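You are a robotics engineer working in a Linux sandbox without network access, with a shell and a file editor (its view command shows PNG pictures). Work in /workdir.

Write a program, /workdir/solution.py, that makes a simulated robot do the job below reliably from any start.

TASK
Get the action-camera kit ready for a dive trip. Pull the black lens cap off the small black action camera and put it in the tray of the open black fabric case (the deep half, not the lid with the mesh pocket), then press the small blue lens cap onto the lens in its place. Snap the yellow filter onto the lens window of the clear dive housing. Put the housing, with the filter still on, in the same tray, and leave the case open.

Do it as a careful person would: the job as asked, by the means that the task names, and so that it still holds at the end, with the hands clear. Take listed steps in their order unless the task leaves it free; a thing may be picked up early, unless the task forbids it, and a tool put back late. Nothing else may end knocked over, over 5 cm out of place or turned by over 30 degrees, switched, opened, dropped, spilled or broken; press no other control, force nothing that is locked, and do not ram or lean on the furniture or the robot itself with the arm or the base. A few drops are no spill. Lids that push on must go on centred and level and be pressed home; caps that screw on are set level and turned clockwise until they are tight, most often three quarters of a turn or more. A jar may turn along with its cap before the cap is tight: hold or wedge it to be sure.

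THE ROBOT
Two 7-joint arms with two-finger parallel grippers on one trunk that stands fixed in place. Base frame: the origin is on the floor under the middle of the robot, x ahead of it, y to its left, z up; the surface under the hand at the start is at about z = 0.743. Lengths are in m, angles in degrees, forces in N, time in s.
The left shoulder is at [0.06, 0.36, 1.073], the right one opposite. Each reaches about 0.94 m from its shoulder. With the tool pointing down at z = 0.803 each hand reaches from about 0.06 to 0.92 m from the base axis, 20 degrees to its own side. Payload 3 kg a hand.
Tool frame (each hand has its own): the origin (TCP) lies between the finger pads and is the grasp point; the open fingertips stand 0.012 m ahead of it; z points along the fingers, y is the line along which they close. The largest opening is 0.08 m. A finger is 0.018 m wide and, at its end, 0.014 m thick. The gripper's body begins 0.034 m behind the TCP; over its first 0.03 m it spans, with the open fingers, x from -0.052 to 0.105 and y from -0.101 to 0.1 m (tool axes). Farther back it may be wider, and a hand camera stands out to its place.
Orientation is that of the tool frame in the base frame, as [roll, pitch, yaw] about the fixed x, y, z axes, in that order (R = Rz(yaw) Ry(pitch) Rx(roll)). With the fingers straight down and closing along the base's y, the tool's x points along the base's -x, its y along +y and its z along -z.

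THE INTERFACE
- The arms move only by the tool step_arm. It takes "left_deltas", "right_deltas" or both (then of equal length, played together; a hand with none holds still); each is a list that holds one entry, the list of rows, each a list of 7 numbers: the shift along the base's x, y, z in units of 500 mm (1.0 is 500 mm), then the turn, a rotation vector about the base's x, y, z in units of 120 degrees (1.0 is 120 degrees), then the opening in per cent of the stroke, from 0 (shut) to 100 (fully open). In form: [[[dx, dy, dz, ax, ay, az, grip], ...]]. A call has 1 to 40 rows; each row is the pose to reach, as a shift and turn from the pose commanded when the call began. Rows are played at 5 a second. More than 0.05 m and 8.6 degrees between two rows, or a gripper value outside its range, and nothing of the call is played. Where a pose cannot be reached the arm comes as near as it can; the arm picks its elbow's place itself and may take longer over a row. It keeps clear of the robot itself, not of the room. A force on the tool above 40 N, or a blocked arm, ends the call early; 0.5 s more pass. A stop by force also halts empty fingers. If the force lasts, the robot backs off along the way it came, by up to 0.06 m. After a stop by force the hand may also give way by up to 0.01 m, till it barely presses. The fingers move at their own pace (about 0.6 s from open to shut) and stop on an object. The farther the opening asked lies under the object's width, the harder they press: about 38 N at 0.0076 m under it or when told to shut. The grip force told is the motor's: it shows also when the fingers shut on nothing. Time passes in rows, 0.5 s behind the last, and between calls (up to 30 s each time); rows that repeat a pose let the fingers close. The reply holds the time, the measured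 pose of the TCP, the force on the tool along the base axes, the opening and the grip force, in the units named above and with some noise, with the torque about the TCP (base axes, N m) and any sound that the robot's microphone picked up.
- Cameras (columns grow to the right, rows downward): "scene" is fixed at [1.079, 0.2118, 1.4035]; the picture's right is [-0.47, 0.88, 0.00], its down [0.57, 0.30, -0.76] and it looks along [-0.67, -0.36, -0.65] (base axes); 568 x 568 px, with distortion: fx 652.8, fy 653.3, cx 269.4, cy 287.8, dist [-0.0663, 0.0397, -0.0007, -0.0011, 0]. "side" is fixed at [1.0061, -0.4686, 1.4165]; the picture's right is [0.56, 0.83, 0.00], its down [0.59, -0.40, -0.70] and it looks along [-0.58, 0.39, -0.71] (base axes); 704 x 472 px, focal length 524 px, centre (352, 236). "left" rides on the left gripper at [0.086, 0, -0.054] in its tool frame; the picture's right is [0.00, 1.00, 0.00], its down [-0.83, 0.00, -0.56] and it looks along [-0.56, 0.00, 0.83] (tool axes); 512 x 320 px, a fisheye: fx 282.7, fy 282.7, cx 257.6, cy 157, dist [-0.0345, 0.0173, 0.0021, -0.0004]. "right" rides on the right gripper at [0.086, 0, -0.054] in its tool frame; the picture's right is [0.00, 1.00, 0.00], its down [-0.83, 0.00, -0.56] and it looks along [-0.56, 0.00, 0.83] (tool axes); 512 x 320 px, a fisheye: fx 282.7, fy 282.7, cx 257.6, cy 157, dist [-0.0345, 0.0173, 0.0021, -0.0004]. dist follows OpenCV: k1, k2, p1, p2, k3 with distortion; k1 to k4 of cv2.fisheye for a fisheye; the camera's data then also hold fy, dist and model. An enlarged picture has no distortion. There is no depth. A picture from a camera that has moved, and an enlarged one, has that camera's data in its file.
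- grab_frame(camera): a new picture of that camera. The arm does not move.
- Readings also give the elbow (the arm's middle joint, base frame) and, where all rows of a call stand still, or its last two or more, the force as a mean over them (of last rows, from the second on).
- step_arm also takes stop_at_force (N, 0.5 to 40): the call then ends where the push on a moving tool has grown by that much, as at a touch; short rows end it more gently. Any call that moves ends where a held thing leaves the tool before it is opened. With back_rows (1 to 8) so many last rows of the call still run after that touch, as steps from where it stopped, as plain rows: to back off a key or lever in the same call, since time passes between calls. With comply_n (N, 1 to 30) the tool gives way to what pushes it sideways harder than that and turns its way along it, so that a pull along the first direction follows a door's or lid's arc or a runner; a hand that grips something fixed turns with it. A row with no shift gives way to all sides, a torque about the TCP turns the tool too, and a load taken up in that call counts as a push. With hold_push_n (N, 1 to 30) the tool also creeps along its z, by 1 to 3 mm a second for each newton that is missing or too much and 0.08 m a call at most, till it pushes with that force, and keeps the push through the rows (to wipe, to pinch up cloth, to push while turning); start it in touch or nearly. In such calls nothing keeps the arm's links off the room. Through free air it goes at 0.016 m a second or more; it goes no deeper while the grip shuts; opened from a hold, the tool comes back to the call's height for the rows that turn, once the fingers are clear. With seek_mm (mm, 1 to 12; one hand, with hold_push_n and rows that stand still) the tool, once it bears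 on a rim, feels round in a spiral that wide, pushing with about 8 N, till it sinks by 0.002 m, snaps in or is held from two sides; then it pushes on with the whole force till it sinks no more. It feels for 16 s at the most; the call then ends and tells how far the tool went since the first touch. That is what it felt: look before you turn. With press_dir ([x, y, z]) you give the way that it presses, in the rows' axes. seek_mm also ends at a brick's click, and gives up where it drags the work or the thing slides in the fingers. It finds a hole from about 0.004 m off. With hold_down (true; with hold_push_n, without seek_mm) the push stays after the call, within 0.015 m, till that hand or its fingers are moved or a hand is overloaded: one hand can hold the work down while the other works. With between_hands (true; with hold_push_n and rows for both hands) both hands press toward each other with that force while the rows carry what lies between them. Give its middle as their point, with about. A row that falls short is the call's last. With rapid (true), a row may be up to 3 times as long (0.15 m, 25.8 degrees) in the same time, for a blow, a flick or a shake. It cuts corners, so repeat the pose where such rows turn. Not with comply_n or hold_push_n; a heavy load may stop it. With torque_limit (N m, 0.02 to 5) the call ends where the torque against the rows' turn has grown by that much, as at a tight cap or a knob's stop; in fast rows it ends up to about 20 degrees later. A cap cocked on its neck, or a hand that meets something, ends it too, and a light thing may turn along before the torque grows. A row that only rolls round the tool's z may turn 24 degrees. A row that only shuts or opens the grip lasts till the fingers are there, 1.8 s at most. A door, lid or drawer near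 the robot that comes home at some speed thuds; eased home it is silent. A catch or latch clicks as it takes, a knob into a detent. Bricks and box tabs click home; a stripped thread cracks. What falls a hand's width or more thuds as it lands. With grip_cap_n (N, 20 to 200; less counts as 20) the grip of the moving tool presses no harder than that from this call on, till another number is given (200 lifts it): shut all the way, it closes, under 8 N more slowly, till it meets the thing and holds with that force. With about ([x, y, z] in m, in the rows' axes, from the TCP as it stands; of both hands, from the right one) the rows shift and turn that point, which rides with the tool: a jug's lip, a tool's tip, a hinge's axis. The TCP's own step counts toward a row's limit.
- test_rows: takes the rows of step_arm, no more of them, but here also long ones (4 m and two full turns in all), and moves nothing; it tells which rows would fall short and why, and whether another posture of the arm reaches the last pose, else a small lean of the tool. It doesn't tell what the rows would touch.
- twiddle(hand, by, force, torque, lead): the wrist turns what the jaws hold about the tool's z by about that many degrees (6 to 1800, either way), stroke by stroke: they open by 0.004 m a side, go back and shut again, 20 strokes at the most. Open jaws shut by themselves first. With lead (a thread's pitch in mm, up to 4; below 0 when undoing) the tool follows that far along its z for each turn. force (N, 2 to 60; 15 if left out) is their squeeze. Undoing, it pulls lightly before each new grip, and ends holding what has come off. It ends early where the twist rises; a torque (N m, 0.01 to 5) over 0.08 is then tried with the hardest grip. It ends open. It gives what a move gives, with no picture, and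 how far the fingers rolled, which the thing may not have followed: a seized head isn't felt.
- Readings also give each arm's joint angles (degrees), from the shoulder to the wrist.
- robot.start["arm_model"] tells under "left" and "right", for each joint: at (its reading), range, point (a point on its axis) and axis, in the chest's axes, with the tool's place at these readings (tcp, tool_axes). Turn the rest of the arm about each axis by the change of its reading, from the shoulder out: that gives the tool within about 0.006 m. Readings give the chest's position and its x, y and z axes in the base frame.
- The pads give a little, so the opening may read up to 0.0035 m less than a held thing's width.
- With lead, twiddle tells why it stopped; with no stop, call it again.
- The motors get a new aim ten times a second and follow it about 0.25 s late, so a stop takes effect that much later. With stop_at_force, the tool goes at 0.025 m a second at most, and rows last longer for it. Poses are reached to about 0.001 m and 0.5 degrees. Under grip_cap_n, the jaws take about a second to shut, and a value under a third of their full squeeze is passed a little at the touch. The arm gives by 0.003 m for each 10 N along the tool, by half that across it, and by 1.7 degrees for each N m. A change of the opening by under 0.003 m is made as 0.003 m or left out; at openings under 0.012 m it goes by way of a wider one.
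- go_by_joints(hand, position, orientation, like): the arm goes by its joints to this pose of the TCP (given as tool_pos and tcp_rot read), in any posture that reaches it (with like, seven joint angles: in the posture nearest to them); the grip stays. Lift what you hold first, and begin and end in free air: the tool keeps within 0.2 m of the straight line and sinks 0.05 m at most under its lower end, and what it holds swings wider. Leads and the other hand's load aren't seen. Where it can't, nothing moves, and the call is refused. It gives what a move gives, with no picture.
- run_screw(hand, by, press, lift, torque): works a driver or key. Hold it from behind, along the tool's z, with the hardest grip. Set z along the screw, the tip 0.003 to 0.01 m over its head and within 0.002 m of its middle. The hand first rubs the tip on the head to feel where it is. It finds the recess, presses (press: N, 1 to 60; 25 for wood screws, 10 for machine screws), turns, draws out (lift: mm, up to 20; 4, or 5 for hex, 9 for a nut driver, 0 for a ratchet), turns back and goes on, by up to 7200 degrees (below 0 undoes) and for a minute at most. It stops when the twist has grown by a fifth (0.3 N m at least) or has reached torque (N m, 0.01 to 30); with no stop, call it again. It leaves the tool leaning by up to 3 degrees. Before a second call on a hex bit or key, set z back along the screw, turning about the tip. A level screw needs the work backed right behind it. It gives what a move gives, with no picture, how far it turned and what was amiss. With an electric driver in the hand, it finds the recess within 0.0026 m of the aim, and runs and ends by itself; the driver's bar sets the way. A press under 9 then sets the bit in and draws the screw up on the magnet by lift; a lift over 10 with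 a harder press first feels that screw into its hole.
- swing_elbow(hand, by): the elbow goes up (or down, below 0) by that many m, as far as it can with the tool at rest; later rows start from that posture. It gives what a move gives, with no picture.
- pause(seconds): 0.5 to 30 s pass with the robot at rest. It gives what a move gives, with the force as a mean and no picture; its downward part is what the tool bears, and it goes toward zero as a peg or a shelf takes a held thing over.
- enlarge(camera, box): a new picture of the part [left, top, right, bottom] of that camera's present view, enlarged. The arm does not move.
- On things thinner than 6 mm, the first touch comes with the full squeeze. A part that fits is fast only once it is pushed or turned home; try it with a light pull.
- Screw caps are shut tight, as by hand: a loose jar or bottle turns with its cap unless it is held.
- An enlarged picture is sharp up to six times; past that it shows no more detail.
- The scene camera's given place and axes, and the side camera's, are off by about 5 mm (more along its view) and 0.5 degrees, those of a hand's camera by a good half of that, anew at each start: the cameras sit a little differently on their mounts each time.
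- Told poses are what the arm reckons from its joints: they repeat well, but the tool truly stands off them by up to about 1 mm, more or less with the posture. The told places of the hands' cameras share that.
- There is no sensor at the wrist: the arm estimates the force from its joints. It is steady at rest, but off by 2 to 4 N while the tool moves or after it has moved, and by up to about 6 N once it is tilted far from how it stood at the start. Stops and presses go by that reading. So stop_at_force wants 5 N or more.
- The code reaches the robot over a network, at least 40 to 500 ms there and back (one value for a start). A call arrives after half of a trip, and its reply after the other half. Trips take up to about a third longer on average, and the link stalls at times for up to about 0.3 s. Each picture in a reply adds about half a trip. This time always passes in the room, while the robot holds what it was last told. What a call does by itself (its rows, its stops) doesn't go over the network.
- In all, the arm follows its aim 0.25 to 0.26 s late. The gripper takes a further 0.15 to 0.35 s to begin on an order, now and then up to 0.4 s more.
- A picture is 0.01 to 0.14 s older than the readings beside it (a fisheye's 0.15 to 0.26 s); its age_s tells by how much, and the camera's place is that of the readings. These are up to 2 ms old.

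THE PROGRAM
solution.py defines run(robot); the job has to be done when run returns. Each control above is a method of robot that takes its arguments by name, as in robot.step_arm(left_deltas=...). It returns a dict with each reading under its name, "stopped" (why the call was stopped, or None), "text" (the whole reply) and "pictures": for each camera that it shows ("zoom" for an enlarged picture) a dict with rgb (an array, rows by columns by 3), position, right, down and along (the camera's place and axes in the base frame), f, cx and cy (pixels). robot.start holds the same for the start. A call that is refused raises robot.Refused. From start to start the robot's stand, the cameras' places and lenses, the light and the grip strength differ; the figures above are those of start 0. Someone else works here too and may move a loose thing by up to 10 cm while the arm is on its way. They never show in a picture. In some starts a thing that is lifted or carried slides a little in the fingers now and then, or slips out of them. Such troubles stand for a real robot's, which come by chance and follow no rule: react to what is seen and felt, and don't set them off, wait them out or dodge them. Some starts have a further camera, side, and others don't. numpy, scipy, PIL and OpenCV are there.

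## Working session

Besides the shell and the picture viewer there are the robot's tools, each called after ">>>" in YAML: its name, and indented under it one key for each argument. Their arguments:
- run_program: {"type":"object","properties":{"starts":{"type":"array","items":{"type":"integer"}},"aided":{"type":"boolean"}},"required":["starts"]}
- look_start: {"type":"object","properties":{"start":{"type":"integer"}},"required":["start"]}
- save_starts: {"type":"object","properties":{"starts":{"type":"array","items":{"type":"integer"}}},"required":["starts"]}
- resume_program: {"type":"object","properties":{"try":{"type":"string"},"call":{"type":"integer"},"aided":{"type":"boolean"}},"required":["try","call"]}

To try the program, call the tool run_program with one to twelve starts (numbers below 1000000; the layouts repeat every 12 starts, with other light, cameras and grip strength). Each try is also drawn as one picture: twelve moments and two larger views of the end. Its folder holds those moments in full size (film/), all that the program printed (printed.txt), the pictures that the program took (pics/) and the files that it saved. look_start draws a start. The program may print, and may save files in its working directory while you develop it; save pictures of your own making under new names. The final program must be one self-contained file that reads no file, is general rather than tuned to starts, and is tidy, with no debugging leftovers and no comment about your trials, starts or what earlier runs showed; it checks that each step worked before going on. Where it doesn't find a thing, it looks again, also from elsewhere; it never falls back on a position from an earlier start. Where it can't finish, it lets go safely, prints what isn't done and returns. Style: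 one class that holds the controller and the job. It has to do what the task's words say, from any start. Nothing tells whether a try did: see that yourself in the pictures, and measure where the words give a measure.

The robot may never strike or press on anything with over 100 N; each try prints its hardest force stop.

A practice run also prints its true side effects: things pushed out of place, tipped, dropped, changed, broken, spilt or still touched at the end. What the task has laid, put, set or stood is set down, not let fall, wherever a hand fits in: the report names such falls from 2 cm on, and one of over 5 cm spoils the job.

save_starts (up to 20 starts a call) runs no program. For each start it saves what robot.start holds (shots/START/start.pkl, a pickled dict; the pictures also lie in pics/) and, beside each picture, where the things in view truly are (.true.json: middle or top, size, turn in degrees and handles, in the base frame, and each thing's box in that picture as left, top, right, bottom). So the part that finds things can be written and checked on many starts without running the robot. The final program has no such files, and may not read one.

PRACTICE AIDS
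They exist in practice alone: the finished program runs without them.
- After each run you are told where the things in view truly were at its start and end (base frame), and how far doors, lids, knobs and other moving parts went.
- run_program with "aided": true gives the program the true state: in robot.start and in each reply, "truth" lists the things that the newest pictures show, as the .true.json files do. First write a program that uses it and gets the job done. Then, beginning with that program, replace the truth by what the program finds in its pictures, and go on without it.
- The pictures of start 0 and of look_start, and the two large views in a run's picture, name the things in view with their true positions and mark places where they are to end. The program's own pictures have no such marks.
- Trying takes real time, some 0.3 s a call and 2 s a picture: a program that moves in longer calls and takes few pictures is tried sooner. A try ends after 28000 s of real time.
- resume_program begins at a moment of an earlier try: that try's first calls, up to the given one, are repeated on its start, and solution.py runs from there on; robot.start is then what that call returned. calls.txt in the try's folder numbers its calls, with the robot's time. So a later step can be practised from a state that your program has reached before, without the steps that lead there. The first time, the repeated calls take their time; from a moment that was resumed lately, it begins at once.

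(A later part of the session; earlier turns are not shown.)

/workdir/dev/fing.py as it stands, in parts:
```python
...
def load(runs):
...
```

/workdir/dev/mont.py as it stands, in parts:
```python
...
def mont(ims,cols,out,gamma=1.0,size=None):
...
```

```bash
cd /workdir; cat > dev/vis_core.py <<'E'
from types import SimpleNamespace

import cv2
import numpy as np
from scipy.ndimage import gaussian_filter1d
from scipy.spatial.transform import Rotation

MM = 1e-3


# ---------------------------------------------------------------- poses

def turn(axis, degrees):
    """The 4 x 4 pose of a turn about one axis."""
    pose = np.eye(4)
    pose[:3, :3] = Rotation.from_euler(axis, degrees, degrees=True).as_matrix()
    return pose


def shift(x=0.0, y=0.0, z=0.0):
    """The 4 x 4 pose of a shift."""
    pose = np.eye(4)
    pose[:3, 3] = x, y, z
    return pose


def twist(values):
    """The pose of a shift (mm) and a rotation vector (degrees)."""
    pose = shift(*values[:3])
    pose[:3, :3] = Rotation.from_rotvec(values[3:], degrees=True).as_matrix()
    return pose


def untwist(pose):
    return np.r_[pose[:3, 3], Rotation.from_matrix(pose[:3, :3]).as_rotvec(degrees=True)]


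def inverse(pose):
    return np.linalg.inv(pose)


def apply(pose, points):
    return np.asarray(points, float) @ pose[:3, :3].T + pose[:3, 3]


def heading(pose):
    """The direction in which a pose's y axis lies, less 90 degrees."""
    return float(np.degrees(np.arctan2(-pose[0, 1], pose[1, 1])))


def lean(pose):
    """The angle between a pose's z axis and that of its frame."""
    return float(np.degrees(np.arccos(np.clip(pose[2, 2], -1, 1))))


def wrap(angle, period=360.0):
    return (angle + period / 2) % period - period / 2


def gap(a, b):
    """The level distance between two poses."""
    return float(np.linalg.norm(a[:2, 3] - b[:2, 3]))


# ---------------------------------------------------------------- shapes

def outline(half, radius, count):
    """Points and outward normals round a rounded rectangle."""
    a, b = half[0] - radius, half[1] - radius
    arc = radius * np.pi / 2
    s = (np.arange(count // 4) + 0.5) / (count // 4) * (a + b + arc)
    angle = np.clip((s - b) / radius, 0, np.pi / 2)
    normals = np.c_[np.cos(angle), np.sin(angle), 0 * s]
    points = np.c_[a - np.maximum(s - b - arc, 0), np.minimum(s, b), 0 * s] + radius * normals
    mirrors = [(1, 1, 1), (-1, 1, 1), (-1, -1, 1), (1, -1, 1)]
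    return np.vstack([points * m for m in mirrors]), np.vstack([normals * m for m in mirrors])


def contour(kind, centre, half, radius, count, profile=((0, 0),), hole=False, under=False, width=0.8):
    """A rounded rectangle as it shows in a picture.

    kind tells how its inside compares with its outside ('bright', 'dark', 'blue' or
    'any'), or that it is a bright 'line' of that width. profile lists the (outward,
    upward) corners of its wall, of which a view sees the outermost, or in a hole the
    innermost. A contour that lies under the model's cover may be hidden by it.
    """
    points, normals = outline(half, radius, count)
    return SimpleNamespace(kind=kind, points=points + centre, normals=normals,
                           tangents=np.cross([0, 0, 1], normals), profile=np.array(profile, float),
                           hole=hole, under=under, width=width)


def block(centre, half, radius, low, high):
    """The corners of an upright block with rounded sides."""
    points = outline(half, radius, 32)[0] + [*centre, 0]
    return np.vstack([points + [0, 0, low], points + [0, 0, high]])


def rounded(low, high, radius):
    """The profile of a wall whose upper edge is rounded."""
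    angles = np.radians(np.arange(0, 91, 15))
    return [(0, low)] + [(radius * (np.cos(a) - 1), high + radius * (np.sin(a) - 1)) for a in angles]


# ---------------------------------------------------------------- pictures

def camera_pose(picture):
    """The told pose of a picture's camera, with z along its view."""
    pose = shift(*np.asarray(picture['position']) / MM)
    pose[:3, :3] = Rotation.from_matrix(np.c_[picture['right'], picture['down'], picture['along']]).as_matrix()
    return pose


def make_view(picture, pose):
    """An enlarged picture, ready for measuring, taken from that camera pose."""
    rgb = picture['rgb'].astype(np.float32)
    grey = rgb.mean(axis=2)
    cast = np.median(rgb[::4, ::4].reshape(-1, 3), axis=0) + 4
    balanced = rgb * np.clip(cast.mean() / cast, 0.75, 1.33)
    grain = np.median(np.abs(grey - cv2.GaussianBlur(grey, (0, 0), 1.5))) * 1.5
    return SimpleNamespace(pose=pose, f=picture['f'], centre=np.array([picture['cx'], picture['cy']]),
                           rgb=balanced, grey=grey, blue=balanced[..., 2] - balanced[..., 0],
                           grain=max(float(grain), 0.4), clear=np.ones(grey.shape, np.uint8))


def project(view, points):
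    local = apply(inverse(view.pose), points)
    return view.centre + view.f * local[..., :2] / np.maximum(local[..., 2:], 1.0)


def sample(image, pixels):
    """An image's values at those pixels, zero outside it."""
    pixels = np.asarray(pixels, np.float32)
    grid = pixels.reshape(len(pixels), -1, 2)
    return cv2.remap(image, grid, None, cv2.INTER_LINEAR).reshape(pixels.shape[:-1] + image.shape[2:])


def blot(mask, view, points, margin=2):
    """Clear the mask where a convex body with these corners shows."""
    hull = cv2.convexHull(np.clip(project(view, points), -5000, 5000).round().astype(np.int32))
    cv2.fillConvexPoly(mask, hull, 0)
    cv2.polylines(mask, [hull], True, 0, 2 * margin + 1)


def silhouette(part, eye):
    """The points of a contour that form its edge as seen from eye."""
    sight = eye - part.points
    slope = (sight * part.normals).sum(axis=1) / sight[:, 2]
    reach = part.profile[:, 0] - slope[:, None] * part.profile[:, 1]
    out, up = part.profile[np.argmax(-reach if part.hole else reach, axis=1)].T
    return part.points + out[:, None] * part.normals + up[:, None] * [0, 0, 1]


def find_edges(view, part, pose, reach, clear):
    """Look across a contour, up to reach mm to each side, for its edge in the picture.

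    Gives the model's points in view, the pixels found, their normals in the picture,
    which of them count as found, and the pixels in a mm.
    """
    points = silhouette(part, apply(inverse(pose), view.pose[:3, 3]))
    pixels = project(view, apply(pose, points))
    keep = sample(clear, pixels) > 0
    if not keep.any():
        return None
    points, pixels = points[keep], pixels[keep]
    along = project(view, apply(pose, points + 0.1 * part.tangents[keep])) - pixels
    along /= np.linalg.norm(along, axis=1, keepdims=True) + 1e-12
    across = along[:, ::-1] * [1, -1]
    outward = project(view, apply(pose, points + 0.1 * part.normals[keep])) - pixels
    across *= np.sign((across * outward).sum(axis=1))[:, None]
    scale = view.f / max(apply(inverse(view.pose) @ pose, points)[:, 2].mean(), 20.0)

    limit = max(reach * scale, 2.0)
    offsets = np.arange(-np.ceil(limit) - 10, np.ceil(limit) + 10.1, 0.5)
    grid = (pixels[:, None, None] + offsets[None, :, None, None] * across[:, None, None]
            + np.arange(-2, 3)[None, None, :, None] * along[:, None, None])
    grid = np.clip(grid, 0, np.array(view.grey.shape[::-1]) - 1)
    grey = sample(view.grey, grid).mean(axis=2)
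    floor = 0.02 * gaussian_filter1d(grey, 12, axis=1) + 0.5 * view.grain
    if part.kind == 'line':
        sigma = max(part.width * scale, 2.0)
        response = (gaussian_filter1d(grey, sigma * 0.7, axis=1) - gaussian_filter1d(grey, sigma * 1.4, axis=1))
    elif part.kind == 'blue':
        response = -gaussian_filter1d(sample(view.blue, grid).mean(axis=2), 3, order=1, axis=1) * 2
    else:
        response = gaussian_filter1d(grey, 2, order=1, axis=1) * 2
        response = {'dark': response, 'bright': -response, 'any': np.abs(response)}[part.kind]
    strength = (response / floor)[:, 1:-1]
    peaks = (response[:, 1:-1] >= response[:, :-2]) & (response[:, 1:-1] > response[:, 2:])
    peaks &= (strength > 1) & (np.abs(offsets[1:-1]) <= limit)
    merit = peaks * np.sqrt(np.abs(strength)) * np.exp(-(offsets[1:-1] / limit) ** 2)
    best, rows = merit.argmax(axis=1) + 1, np.arange(len(points))
    before, top, after = (response[rows, best + k] for k in (-1, 0, 1))
    offset = offsets[best] + np.clip(0.25 * (before - after) / (before - 2 * top + after - 1e-6), -0.5, 0.5)
    return SimpleNamespace(view=view, points=points, pixels=pixels + offset[:, None] * across,
                           across=across, found=merit.max(axis=1) > 0, scale=scale)


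def all_edges(model, views, pose, reach):
    edges = []
    for view in views:
        beneath = view.clear
        if model.cover is not None:
            beneath = view.clear.copy()
            blot(beneath, view, apply(pose, model.cover))
        edges += [find_edges(view, part, pose, reach, beneath if part.under else view.clear)
                  for part in model.parts]
    return [e for e in edges if e is not None]


def misses(edges, pose):
    """How far (mm) the edges found lie from those of the model at that pose."""
    return np.concatenate([((e.pixels - project(e.view, apply(pose, e.points))) * e.across).sum(axis=1) / e.scale
                           for e in edges])


def agreement(model, views, pose, within=0.35):
    """The share of the model's edges in view that the pictures show at that pose."""
    edges = all_edges(model, views, pose, 1.5 * within)
    total = sum(len(part.points) for part in model.parts)
    if not edges:
        return 0.0
    found = np.concatenate([e.found for e in edges])
    allowed = np.concatenate([np.full(len(e.found), max(within, 0.9 / e.scale)) for e in edges])
    return float((found & (np.abs(misses(edges, pose)) < allowed)).sum() / max(len(found), 0.3 * total))


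def fit(model, views, guess, spread, reaches=(4, 3, 2, 1.2, 0.7, 0.5)):
    """The pose near guess at which the model's edges meet those in the views.

    spread tells how far each of the six coordinates (mm, degrees) may be off.
    """
    values = np.zeros(6)
    for reach in reaches:
        edges = all_edges(model, views, guess @ twist(values), reach)
        if not edges:
            break
        found = np.concatenate([e.found for e in edges])
        miss = misses(edges, guess @ twist(values))
        slopes = np.stack([(miss - misses(edges, guess @ twist(values + 0.01 * step))) / 0.01
                           for step in np.eye(6)], axis=1)
        prior = np.diag((reach / np.asarray(spread, float)) ** 2)
        change = np.zeros(6)
        for width in (1.0, 0.5, 0.3, 0.2, 0.2):
            weights = found / (1 + ((miss - slopes @ change) / (width * reach)) ** 2)
            change = np.linalg.solve(slopes.T @ (weights[:, None] * slopes) + prior,
                                     slopes.T @ (weights * miss) - prior @ values)
        values = values + change
    return guess @ twist(values)
E
cat > dev/ba.py <<'E'
import sys; sys.path.insert(0,'dev')
from vis_core import *; import glob,pickle; from mont import mont
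from scipy.optimize import least_squares
np.set_printoptions(suppress=True,precision=2,linewidth=150)
S=SimpleNamespace
V,HE=pickle.load(open('dev/fing.pkl','rb'))
NOM=shift(85.5,0,-55); NOM[:3,:3]=np.array([[0,1,0],[-.8264,0,-.5631],[-.5631,0,.8264]]).T
TOLD={'left':shift(-1.05,.35,-.75)@NOM,'right':shift(1,.72,.67)@NOM}
def camera(p):
    return S(cover=block(p[12:14],p[14:16],p[16],0,p[17]),parts=[
      contour('line',(0,0,p[3]),p[0:2],p[2],120,under=True,width=1.4),
      contour('dark',(p[4],p[5],0),p[6:8],.6,64,under=True),
      contour('line',p[8:11],(p[11],p[11]),p[11],20,under=True,width=.6),
      contour('dark',(p[12],p[13],0),p[14:16],p[16],80,rounded(p[19],p[17],p[18]))])
def blue(p): return S(cover=None,parts=[contour('blue',(0,0,0),p[0:2],p[2],100,rounded(0,p[3],p[4]))])
def filt(p): return S(cover=None,parts=[contour('bright',(0,0,0),p[0:2],p[2],120,[(0,8.5),(p[3],10)],hole=True),
     contour('dark',(p[8],p[9],0),p[4:6],p[6],80,[(0,p[7]),(0,p[10]),(-1,10)])])
def housing(p):
    return S(cover=block((0,0),p[0:2],p[2],p[3],0),parts=[
      contour('dark',(0,0,0),p[0:2],p[2],100,[(0,p[3]),(0,-1),(-.7,0)]),
      contour('any',(0,0,0),p[4:6],p[6],80,[(0,p[7]),(0,0)],hole=True),
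      contour('line',p[8:11],p[11:13],p[13],140,under=True),
      contour('line',p[14:17],p[17:19],p[19],100,under=True)])
OBJ={'black':(camera,[21.3,31.2,7.5,-.3,-9.45,-17.5,7.65,11.5,10.9,-21.3,.8,2.4,-6.9,15,16.5,18,8,7,1.5,0],'action camera',turn('y',-4)@shift(-3,-.5,10.5)),
 'blue':(blue,[16.5,18,8,7,1.5],'blue lens cap',shift(0,0,-3.5)),
 'yellow':(filt,[18.2,22.3,4,1.5,24.5,28.7,10,0,0,0,7],'yellow dive filter',shift(-.5,-.5,-5)),
 'clear':(housing,[17.7,22.4,6,-3,14,18.8,3,-3,-9,14,-8,27.3,37.2,10,-9,14,-34,27.3,37.2,10],'clear dive housing',shift(15,-15,17.5))}
def draw(view,model,pose,reach=.6):
    im=(255*(np.clip(view.rgb[...,::-1],0,255)/255)**.65).astype(np.uint8).copy()
    for e in all_edges(model,[view],pose,reach):
        for u,f in zip(project(view,apply(pose,e.points)),e.found): cv2.circle(im,tuple((u*8).round().astype(int)),6,(0,255,0) if f else (0,0,255),-1,cv2.LINE_AA,3)
    return im
if __name__=='__main__':
    items=[]
    for k,s in enumerate((0,1,3)):
        for tag,(fn,p0,name,off) in OBJ.items():
            vs=[]
            for f in sorted(glob.glob(f'runs/007_start{s}/d*zoom_right_{tag}.pkl')+(glob.glob(f'runs/002_start0/d*zoom_right_{tag}.pkl') if s==0 else [])):
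                d=pickle.load(open(f,'rb')); pic=d['pictures']['zoom']; tool=camera_pose(pic)@inverse(TOLD['right'])
                if any(np.linalg.norm(tool[:3,3]-v.tool[:3,3])<3 for v in vs): continue
                v=make_view(pic,None); v.tool=tool; v.he=NOM@twist(HE[2*k+1][:6]); v.pose=tool@v.he; v.f*=1+HE[2*k+1][6]/100; v.d=np.zeros(3)
                t=d['alltruth'][name]; u=project(v,np.array(t['centre'])*1e3)
                if u.min()>100 and u.max()<412: vs.append(v)
            pose=shift(*np.array(t['centre'])*1e3)@turn('z',t['yaw']+90)@off
            it=S(tag=tag,views=vs,true=pose,s=s); it.pose=fit(fn(np.array(p0,float)),vs,pose,[5,5,5,.1,.1,3]); items.append(it)
    P={t:np.array(o[1],float) for t,o in OBJ.items()}; G=np.zeros(6); G[0]=-.3
    def place(v,G,d): v.pose=shift(*d)@v.tool@twist(G)@v.he
    def obs(it,model,reach):
        out=[]
        for v in it.views:
            place(v,G,v.d); b=v.clear.copy()
            if model.cover is not None: blot(b,v,apply(it.pose,model.cover))
            for j,part in enumerate(model.parts):
                cl=b if part.under else v.clear
                e=find_edges(v,part,it.pose,reach,cl)
                if e is None: continue
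                pts=silhouette(part,apply(inverse(it.pose),v.pose[:3,3])); idx=np.flatnonzero(sample(cl,project(v,apply(it.pose,pts)))>0)
                out.append((v,j,idx[e.found],e.pixels[e.found],e.across[e.found],e.scale))
        return out
    def res(it,x):
        n=len(P[it.tag]); model=OBJ[it.tag][0](P[it.tag]+x[6:6+n]); pose=it.pose@twist(x[6+n:12+n])
        for i,v in enumerate(it.views): place(v,G+x[:6],v.d+x[12+n+3*i:15+n+3*i])
        return np.concatenate([((px-project(v,apply(pose,silhouette(model.parts[j],apply(inverse(pose),v.pose[:3,3]))[idx])))*ac).sum(1)/sc for v,j,idx,px,ac,sc in it.obs])
    for reach in (2.5,2,1.5,1,1,.7,.7,.5,.5):
        off={}; n=6
        for t in P: off[t]=n; n+=len(P[t])
        for it in items: it.idx=np.r_[0:6,off[it.tag]:off[it.tag]+len(P[it.tag]),n:n+6+3*len(it.views)]; it.o=n; n+=6+3*len(it.views)
        H=np.zeros((n,n)); g=np.zeros(n)
        def prior(i,val,sig): H[i,i]+=1/np.asarray(sig)**2; g[i]-=val/np.asarray(sig)**2
        prior(np.arange(6),G,[2,2,2,.5,.5,.5])
        for t in P: prior(off[t]+np.arange(len(P[t])),P[t]-OBJ[t][1],1.5)
        for it in items:
            it.obs=obs(it,OBJ[it.tag][0](P[it.tag]),reach); m=len(it.idx); r=res(it,np.zeros(m)); it.r=r
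            J=np.stack([(res(it,.01*e)-r)/.01 for e in np.eye(m)],1); w=1/(1+(r/(.3*reach))**2)/.3**2
            H[np.ix_(it.idx,it.idx)]+=J.T@(w[:,None]*J); g[it.idx]-=J.T@(w*r)
            prior(it.o+np.arange(6),untwist(inverse(it.true)@it.pose),[5,5,5,.5,.5,3])
            for i,v in enumerate(it.views): prior(it.o+6+3*i+np.arange(3),v.d,.3)
        x=np.linalg.solve(H,g); G+=x[:6]
        for t in P: P[t]+=x[off[t]:off[t]+len(P[t])]
        for it in items:
            it.pose=it.pose@twist(x[it.o:it.o+6])
            for i,v in enumerate(it.views): v.d=v.d+x[it.o+6+3*i:it.o+9+3*i]; place(v,G,v.d)
    print('G',G)
    for t in P: print(t,P[t])
    for it in items: print(it.s,it.tag,len(it.views),untwist(inverse(it.true)@it.pose),'z %.1f med %.3f d %.2f'%(it.pose[2,3],np.median(abs(it.r)),np.std([v.d for v in it.views])),'agree %.2f'%agreement(OBJ[it.tag][0](P[it.tag]),it.views,it.pose))
    mont([draw(it.views[j],OBJ[it.tag][0](P[it.tag]),it.pose) for j in (0,-1) for it in items[:4]],4,'dev/out/a.png',1,480)
E
time python3 dev/ba.py
```

```text
G [-0.46  0.08  0.11 -0.01  0.05  0.04]
black [ 21.84  31.78   6.89  -1.51  -9.5  -17.63   7.77  11.83  11.08 -21.1    0.76   2.13  -6.96  15.47  15.79  17.34   7.5    6.62  -0.24   0.71]
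blue [16.23 17.68  8.03  6.94  1.83]
yellow [18.63 22.91  5.04  1.5  24.29 28.89 10.29 -2.16  0.19 -0.04  8.89]
clear [ 18.19  22.89   6.81  -0.8   13.86  18.91   3.61  -1.32  -9.18  13.88  -6.36  27.32  37.29   9.77  -8.81  14.22 -32.53  26.98  37.03   9.14]
0 black 5 [ 1.96  0.36 -0.48 -0.4  -0.47  0.44] z 769.9 med 0.050 d 0.16 agree 0.92
0 blue 5 [-0.35 -0.88 -0.57 -0.1  -0.13  0.29] z 742.9 med 0.022 d 0.22 agree 1.00
0 yellow 4 [ 0.23  0.13  0.3  -0.1   0.01  0.33] z 743.3 med 0.036 d 0.40 agree 0.86
0 clear 5 [ 2.2   0.78 -3.34 -0.21  0.06  0.26] z 780.2 med 0.078 d 0.20 agree 0.82
1 black 4 [ 1.9   0.37 -0.06 -0.34 -0.58 -0.19] z 761.3 med 0.057 d 0.28 agree 0.94
1 blue 3 [ 0.25 -0.04  0.36 -0.04 -0.   -0.4 ] z 734.9 med 0.015 d 0.12 agree 1.00
1 yellow 2 [-0.1   0.05  0.69  0.07 -0.12 -0.4 ] z 734.7 med 0.017 d 0.09 agree 0.83
1 clear 3 [ 2.07  0.52 -2.56  0.1   0.08 -0.38] z 771.9 med 0.090 d 0.11 agree 0.80
3 black 4 [ 1.95  0.31 -0.64 -0.37 -0.5  -0.18] z 761.8 med 0.054 d 0.16 agree 0.94
3 blue 3 [-0.44 -0.18  0.72 -0.18 -0.04 -0.23] z 735.2 med 0.023 d 0.12 agree 1.00
3 yellow 2 [ 0.42 -0.29  0.32 -0.02 -0.09 -0.23] z 735.3 med 0.021 d 0.11 agree 0.84
3 clear 3 [ 1.73  0.57 -2.06  0.1   0.07 -0.24] z 772.4 med 0.086 d 0.14 agree 0.79
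real	0m7.384s
user	0m11.477s
sys	0m0.399s
```

View /workdir/dev/out/a.png

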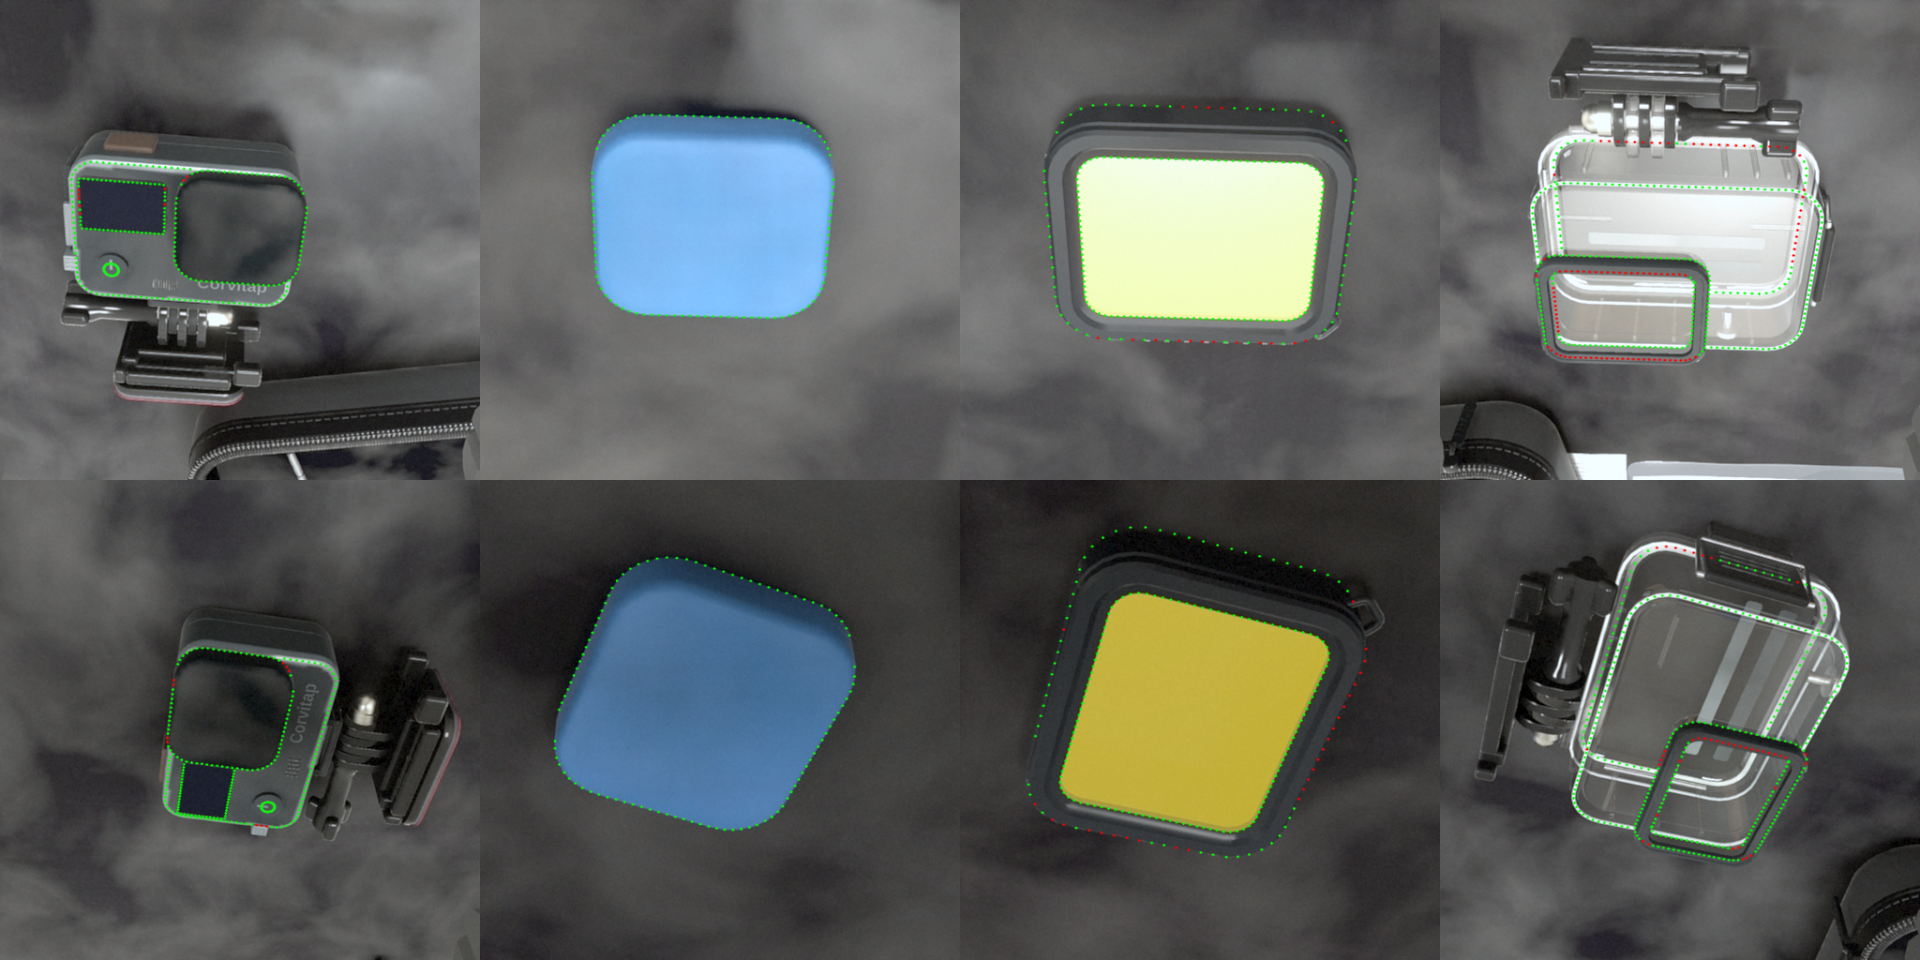

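```bash
cd /workdir && ls -la . dev runs && cat dev/vis_core.py
```

```text
.:
total 36
drwxr-xr-x  7 agent agent 4096 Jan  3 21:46 .
drwxr-xr-x 22 root  root  4096 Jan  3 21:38 ..
drwxr-xr-x  3 agent agent 4096 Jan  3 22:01 dev
drwxr-xr-x  2 agent agent 4096 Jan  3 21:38 pics
drwxr-xr-x 10 agent agent 4096 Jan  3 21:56 runs
drwxr-xr-x 22 agent agent 4096 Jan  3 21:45 shots
-rw-r--r--  1 agent agent 5323 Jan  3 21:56 solution.py
drwxr-xr-x  3 agent agent 4096 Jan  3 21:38 start0

dev:
total 92
drwxr-xr-x 3 agent agent  4096 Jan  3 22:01 .
drwxr-xr-x 7 agent agent  4096 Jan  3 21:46 ..
-rw-r--r-- 1 agent agent  6026 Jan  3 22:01 ba.py
-rw-r--r-- 1 agent agent  4045 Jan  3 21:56 base.py
-rw-r--r-- 1 agent agent  1114 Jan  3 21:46 e1.py
-rw-r--r-- 1 agent agent   914 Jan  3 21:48 e2.py
-rw-r--r-- 1 agent agent  1551 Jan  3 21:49 e3.py
-rw-r--r-- 1 agent agent  2739 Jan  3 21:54 e4.py
-rw-r--r-- 1 agent agent  1278 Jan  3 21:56 e5.py
-rw-r--r-- 1 agent agent   787 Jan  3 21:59 fing.pkl
-rw-r--r-- 1 agent agent  3222 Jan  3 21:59 fing.py
-rw-r--r-- 1 agent agent   883 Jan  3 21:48 h.py
-rw-r--r-- 1 agent agent   878 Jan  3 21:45 lst.py
-rw-r--r-- 1 agent agent   730 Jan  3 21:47 mont.py
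-rw-r--r-- 1 agent agent  1104 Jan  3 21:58 ortho.py
drwxr-xr-x 2 agent agent  4096 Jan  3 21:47 out
-rw-r--r-- 1 agent agent   241 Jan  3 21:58 pk.py
-rw-r--r-- 1 agent agent  1408 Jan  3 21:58 tri.py
-rw-r--r-- 1 agent agent 10698 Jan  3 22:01 vis_core.py

runs:
total 40
drwxr-xr-x 10 agent agent 4096 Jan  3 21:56 .
drwxr-xr-x  7 agent agent 4096 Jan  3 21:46 ..
drwxr-xr-x  4 agent agent 4096 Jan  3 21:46 002_start0
drwxr-xr-x  4 agent agent 4096 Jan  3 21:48 003_start0
drwxr-xr-x  4 agent agent 4096 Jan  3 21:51 004_start0
drwxr-xr-x  4 agent agent 4096 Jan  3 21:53 005_start0
drwxr-xr-x  4 agent agent 4096 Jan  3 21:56 006_start0
drwxr-xr-x  4 agent agent 4096 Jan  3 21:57 007_start0
drwxr-xr-x  4 agent agent 4096 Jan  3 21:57 007_start1
drwxr-xr-x  4 agent agent 4096 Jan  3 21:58 007_start3
from types import SimpleNamespace

import cv2
import numpy as np
from scipy.ndimage import gaussian_filter1d
from scipy.spatial.transform import Rotation

MM = 1e-3


# ---------------------------------------------------------------- poses

def turn(axis, degrees):
    """The 4 x 4 pose of a turn about one axis."""
    pose = np.eye(4)
    pose[:3, :3] = Rotation.from_euler(axis, degrees, degrees=True).as_matrix()
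    return pose


def shift(x=0.0, y=0.0, z=0.0):
    """The 4 x 4 pose of a shift."""
    pose = np.eye(4)
    pose[:3, 3] = x, y, z
    return pose


def twist(values):
    """The pose of a shift (mm) and a rotation vector (degrees)."""
    pose = shift(*values[:3])
    pose[:3, :3] = Rotation.from_rotvec(values[3:], degrees=True).as_matrix()
    return pose


def untwist(pose):
    return np.r_[pose[:3, 3], Rotation.from_matrix(pose[:3, :3]).as_rotvec(degrees=True)]


def inverse(pose):
    return np.linalg.inv(pose)


def apply(pose, points):
    return np.asarray(points, float) @ pose[:3, :3].T + pose[:3, 3]


def heading(pose):
    """The direction in which a pose's y axis lies, less 90 degrees."""
    return float(np.degrees(np.arctan2(-pose[0, 1], pose[1, 1])))


def lean(pose):
    """The angle between a pose's z axis and that of its frame."""
    return float(np.degrees(np.arccos(np.clip(pose[2, 2], -1, 1))))


def wrap(angle, period=360.0):
    return (angle + period / 2) % period - period / 2


def gap(a, b):
    """The level distance between two poses."""
    return float(np.linalg.norm(a[:2, 3] - b[:2, 3]))


# ---------------------------------------------------------------- shapes

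def outline(half, radius, count):
    """Points and outward normals round a rounded rectangle."""
    a, b = half[0] - radius, half[1] - radius
    arc = radius * np.pi / 2
    s = (np.arange(count // 4) + 0.5) / (count // 4) * (a + b + arc)
    angle = np.clip((s - b) / radius, 0, np.pi / 2)
    normals = np.c_[np.cos(angle), np.sin(angle), 0 * s]
    points = np.c_[a - np.maximum(s - b - arc, 0), np.minimum(s, b), 0 * s] + radius * normals
    mirrors = [(1, 1, 1), (-1, 1, 1), (-1, -1, 1), (1, -1, 1)]
    return np.vstack([points * m for m in mirrors]), np.vstack([normals * m for m in mirrors])


def contour(kind, centre, half, radius, count, profile=((0, 0),), hole=False, under=False, width=0.8):
    """A rounded rectangle as it shows in a picture.

    kind tells how its inside compares with its outside ('bright', 'dark', 'blue' or
    'any'), or that it is a bright 'line' of that width. profile lists the (outward,
    upward) corners of its wall, of which a view sees the outermost, or in a hole the
    innermost. A contour that lies under the model's cover may be hidden by it.
    """
    points, normals = outline(half, radius, count)
    return SimpleNamespace(kind=kind, points=points + centre, normals=normals,
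                           tangents=np.cross([0, 0, 1], normals), profile=np.array(profile, float),
                           hole=hole, under=under, width=width)


def block(centre, half, radius, low, high):
    """The corners of an upright block with rounded sides."""
    points = outline(half, radius, 32)[0] + [*centre, 0]
    return np.vstack([points + [0, 0, low], points + [0, 0, high]])


def rounded(low, high, radius):
    """The profile of a wall whose upper edge is rounded."""
    angles = np.radians(np.arange(0, 91, 15))
    return [(0, low)] + [(radius * (np.cos(a) - 1), high + radius * (np.sin(a) - 1)) for a in angles]


# ---------------------------------------------------------------- pictures

def camera_pose(picture):
    """The told pose of a picture's camera, with z along its view."""
    pose = shift(*np.asarray(picture['position']) / MM)
    pose[:3, :3] = Rotation.from_matrix(np.c_[picture['right'], picture['down'], picture['along']]).as_matrix()
    return pose


def make_view(picture, pose):
    """An enlarged picture, ready for measuring, taken from that camera pose."""
    rgb = picture['rgb'].astype(np.float32)
    grey = rgb.mean(axis=2)
    cast = np.median(rgb[::4, ::4].reshape(-1, 3), axis=0) + 4
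    balanced = rgb * np.clip(cast.mean() / cast, 0.75, 1.33)
    grain = np.median(np.abs(grey - cv2.GaussianBlur(grey, (0, 0), 1.5))) * 1.5
    return SimpleNamespace(pose=pose, f=picture['f'], centre=np.array([picture['cx'], picture['cy']]),
                           rgb=balanced, grey=grey, blue=balanced[..., 2] - balanced[..., 0],
                           grain=max(float(grain), 0.4), clear=np.ones(grey.shape, np.uint8))


def project(view, points):
    local = apply(inverse(view.pose), points)
    return view.centre + view.f * local[..., :2] / np.maximum(local[..., 2:], 1.0)


def sample(image, pixels):
    """An image's values at those pixels, zero outside it."""
    pixels = np.asarray(pixels, np.float32)
    grid = pixels.reshape(len(pixels), -1, 2)
    return cv2.remap(image, grid, None, cv2.INTER_LINEAR).reshape(pixels.shape[:-1] + image.shape[2:])


def blot(mask, view, points, margin=2):
    """Clear the mask where a convex body with these corners shows."""
    hull = cv2.convexHull(np.clip(project(view, points), -5000, 5000).round().astype(np.int32))
    cv2.fillConvexPoly(mask, hull, 0)
    cv2.polylines(mask, [hull], True, 0, 2 * margin + 1)


def silhouette(part, eye):
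    """The points of a contour that form its edge as seen from eye."""
    sight = eye - part.points
    slope = (sight * part.normals).sum(axis=1) / sight[:, 2]
    reach = part.profile[:, 0] - slope[:, None] * part.profile[:, 1]
    out, up = part.profile[np.argmax(-reach if part.hole else reach, axis=1)].T
    return part.points + out[:, None] * part.normals + up[:, None] * [0, 0, 1]


def find_edges(view, part, pose, reach, clear):
    """Look across a contour, up to reach mm to each side, for its edge in the picture.

    Gives the model's points in view, the pixels found, their normals in the picture,
    which of them count as found, and the pixels in a mm.
    """
    points = silhouette(part, apply(inverse(pose), view.pose[:3, 3]))
    pixels = project(view, apply(pose, points))
    keep = sample(clear, pixels) > 0
    if not keep.any():
        return None
    points, pixels = points[keep], pixels[keep]
    along = project(view, apply(pose, points + 0.1 * part.tangents[keep])) - pixels
    along /= np.linalg.norm(along, axis=1, keepdims=True) + 1e-12
    across = along[:, ::-1] * [1, -1]
    outward = project(view, apply(pose, points + 0.1 * part.normals[keep])) - pixels
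    across *= np.sign((across * outward).sum(axis=1))[:, None]
    scale = view.f / max(apply(inverse(view.pose) @ pose, points)[:, 2].mean(), 20.0)

    limit = max(reach * scale, 2.0)
    offsets = np.arange(-np.ceil(limit) - 10, np.ceil(limit) + 10.1, 0.5)
    grid = (pixels[:, None, None] + offsets[None, :, None, None] * across[:, None, None]
            + np.arange(-2, 3)[None, None, :, None] * along[:, None, None])
    grid = np.clip(grid, 0, np.array(view.grey.shape[::-1]) - 1)
    grey = sample(view.grey, grid).mean(axis=2)
    floor = 0.02 * gaussian_filter1d(grey, 12, axis=1) + 0.5 * view.grain
    if part.kind == 'line':
        sigma = max(part.width * scale, 2.0)
        response = (gaussian_filter1d(grey, sigma * 0.7, axis=1) - gaussian_filter1d(grey, sigma * 1.4, axis=1))
    elif part.kind == 'blue':
        response = -gaussian_filter1d(sample(view.blue, grid).mean(axis=2), 3, order=1, axis=1) * 2
    else:
        response = gaussian_filter1d(grey, 2, order=1, axis=1) * 2
        response = {'dark': response, 'bright': -response, 'any': np.abs(response)}[part.kind]
    strength = (response / floor)[:, 1:-1]
    peaks = (response[:, 1:-1] >= response[:, :-2]) & (response[:, 1:-1] > response[:, 2:])
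    peaks &= (strength > 1) & (np.abs(offsets[1:-1]) <= limit)
    merit = peaks * np.sqrt(np.abs(strength)) * np.exp(-(offsets[1:-1] / limit) ** 2)
    best, rows = merit.argmax(axis=1) + 1, np.arange(len(points))
    before, top, after = (response[rows, best + k] for k in (-1, 0, 1))
    offset = offsets[best] + np.clip(0.25 * (before - after) / (before - 2 * top + after - 1e-6), -0.5, 0.5)
    return SimpleNamespace(view=view, points=points, pixels=pixels + offset[:, None] * across,
                           across=across, found=merit.max(axis=1) > 0, scale=scale)


def all_edges(model, views, pose, reach):
    edges = []
    for view in views:
        beneath = view.clear
        if model.cover is not None:
            beneath = view.clear.copy()
            blot(beneath, view, apply(pose, model.cover))
        edges += [find_edges(view, part, pose, reach, beneath if part.under else view.clear)
                  for part in model.parts]
    return [e for e in edges if e is not None]


def misses(edges, pose):
    """How far (mm) the edges found lie from those of the model at that pose."""
    return np.concatenate([((e.pixels - project(e.view, apply(pose, e.points))) * e.across).sum(axis=1) / e.scale
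                           for e in edges])


def agreement(model, views, pose, within=0.35):
    """The share of the model's edges in view that the pictures show at that pose."""
    edges = all_edges(model, views, pose, 1.5 * within)
    total = sum(len(part.points) for part in model.parts)
    if not edges:
        return 0.0
    found = np.concatenate([e.found for e in edges])
    allowed = np.concatenate([np.full(len(e.found), max(within, 0.9 / e.scale)) for e in edges])
    return float((found & (np.abs(misses(edges, pose)) < allowed)).sum() / max(len(found), 0.3 * total))


def fit(model, views, guess, spread, reaches=(4, 3, 2, 1.2, 0.7, 0.5)):
    """The pose near guess at which the model's edges meet those in the views.

    spread tells how far each of the six coordinates (mm, degrees) may be off.
    """
    values = np.zeros(6)
    for reach in reaches:
        edges = all_edges(model, views, guess @ twist(values), reach)
        if not edges:
            break
        found = np.concatenate([e.found for e in edges])
        miss = misses(edges, guess @ twist(values))
        slopes = np.stack([(miss - misses(edges, guess @ twist(values + 0.01 * step))) / 0.01
                           for step in np.eye(6)], axis=1)
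        prior = np.diag((reach / np.asarray(spread, float)) ** 2)
        change = np.zeros(6)
        for width in (1.0, 0.5, 0.3, 0.2, 0.2):
            weights = found / (1 + ((miss - slopes @ change) / (width * reach)) ** 2)
            change = np.linalg.solve(slopes.T @ (weights[:, None] * slopes) + prior,
                                     slopes.T @ (weights * miss) - prior @ values)
        values = values + change
    return guess @ twist(values)
```

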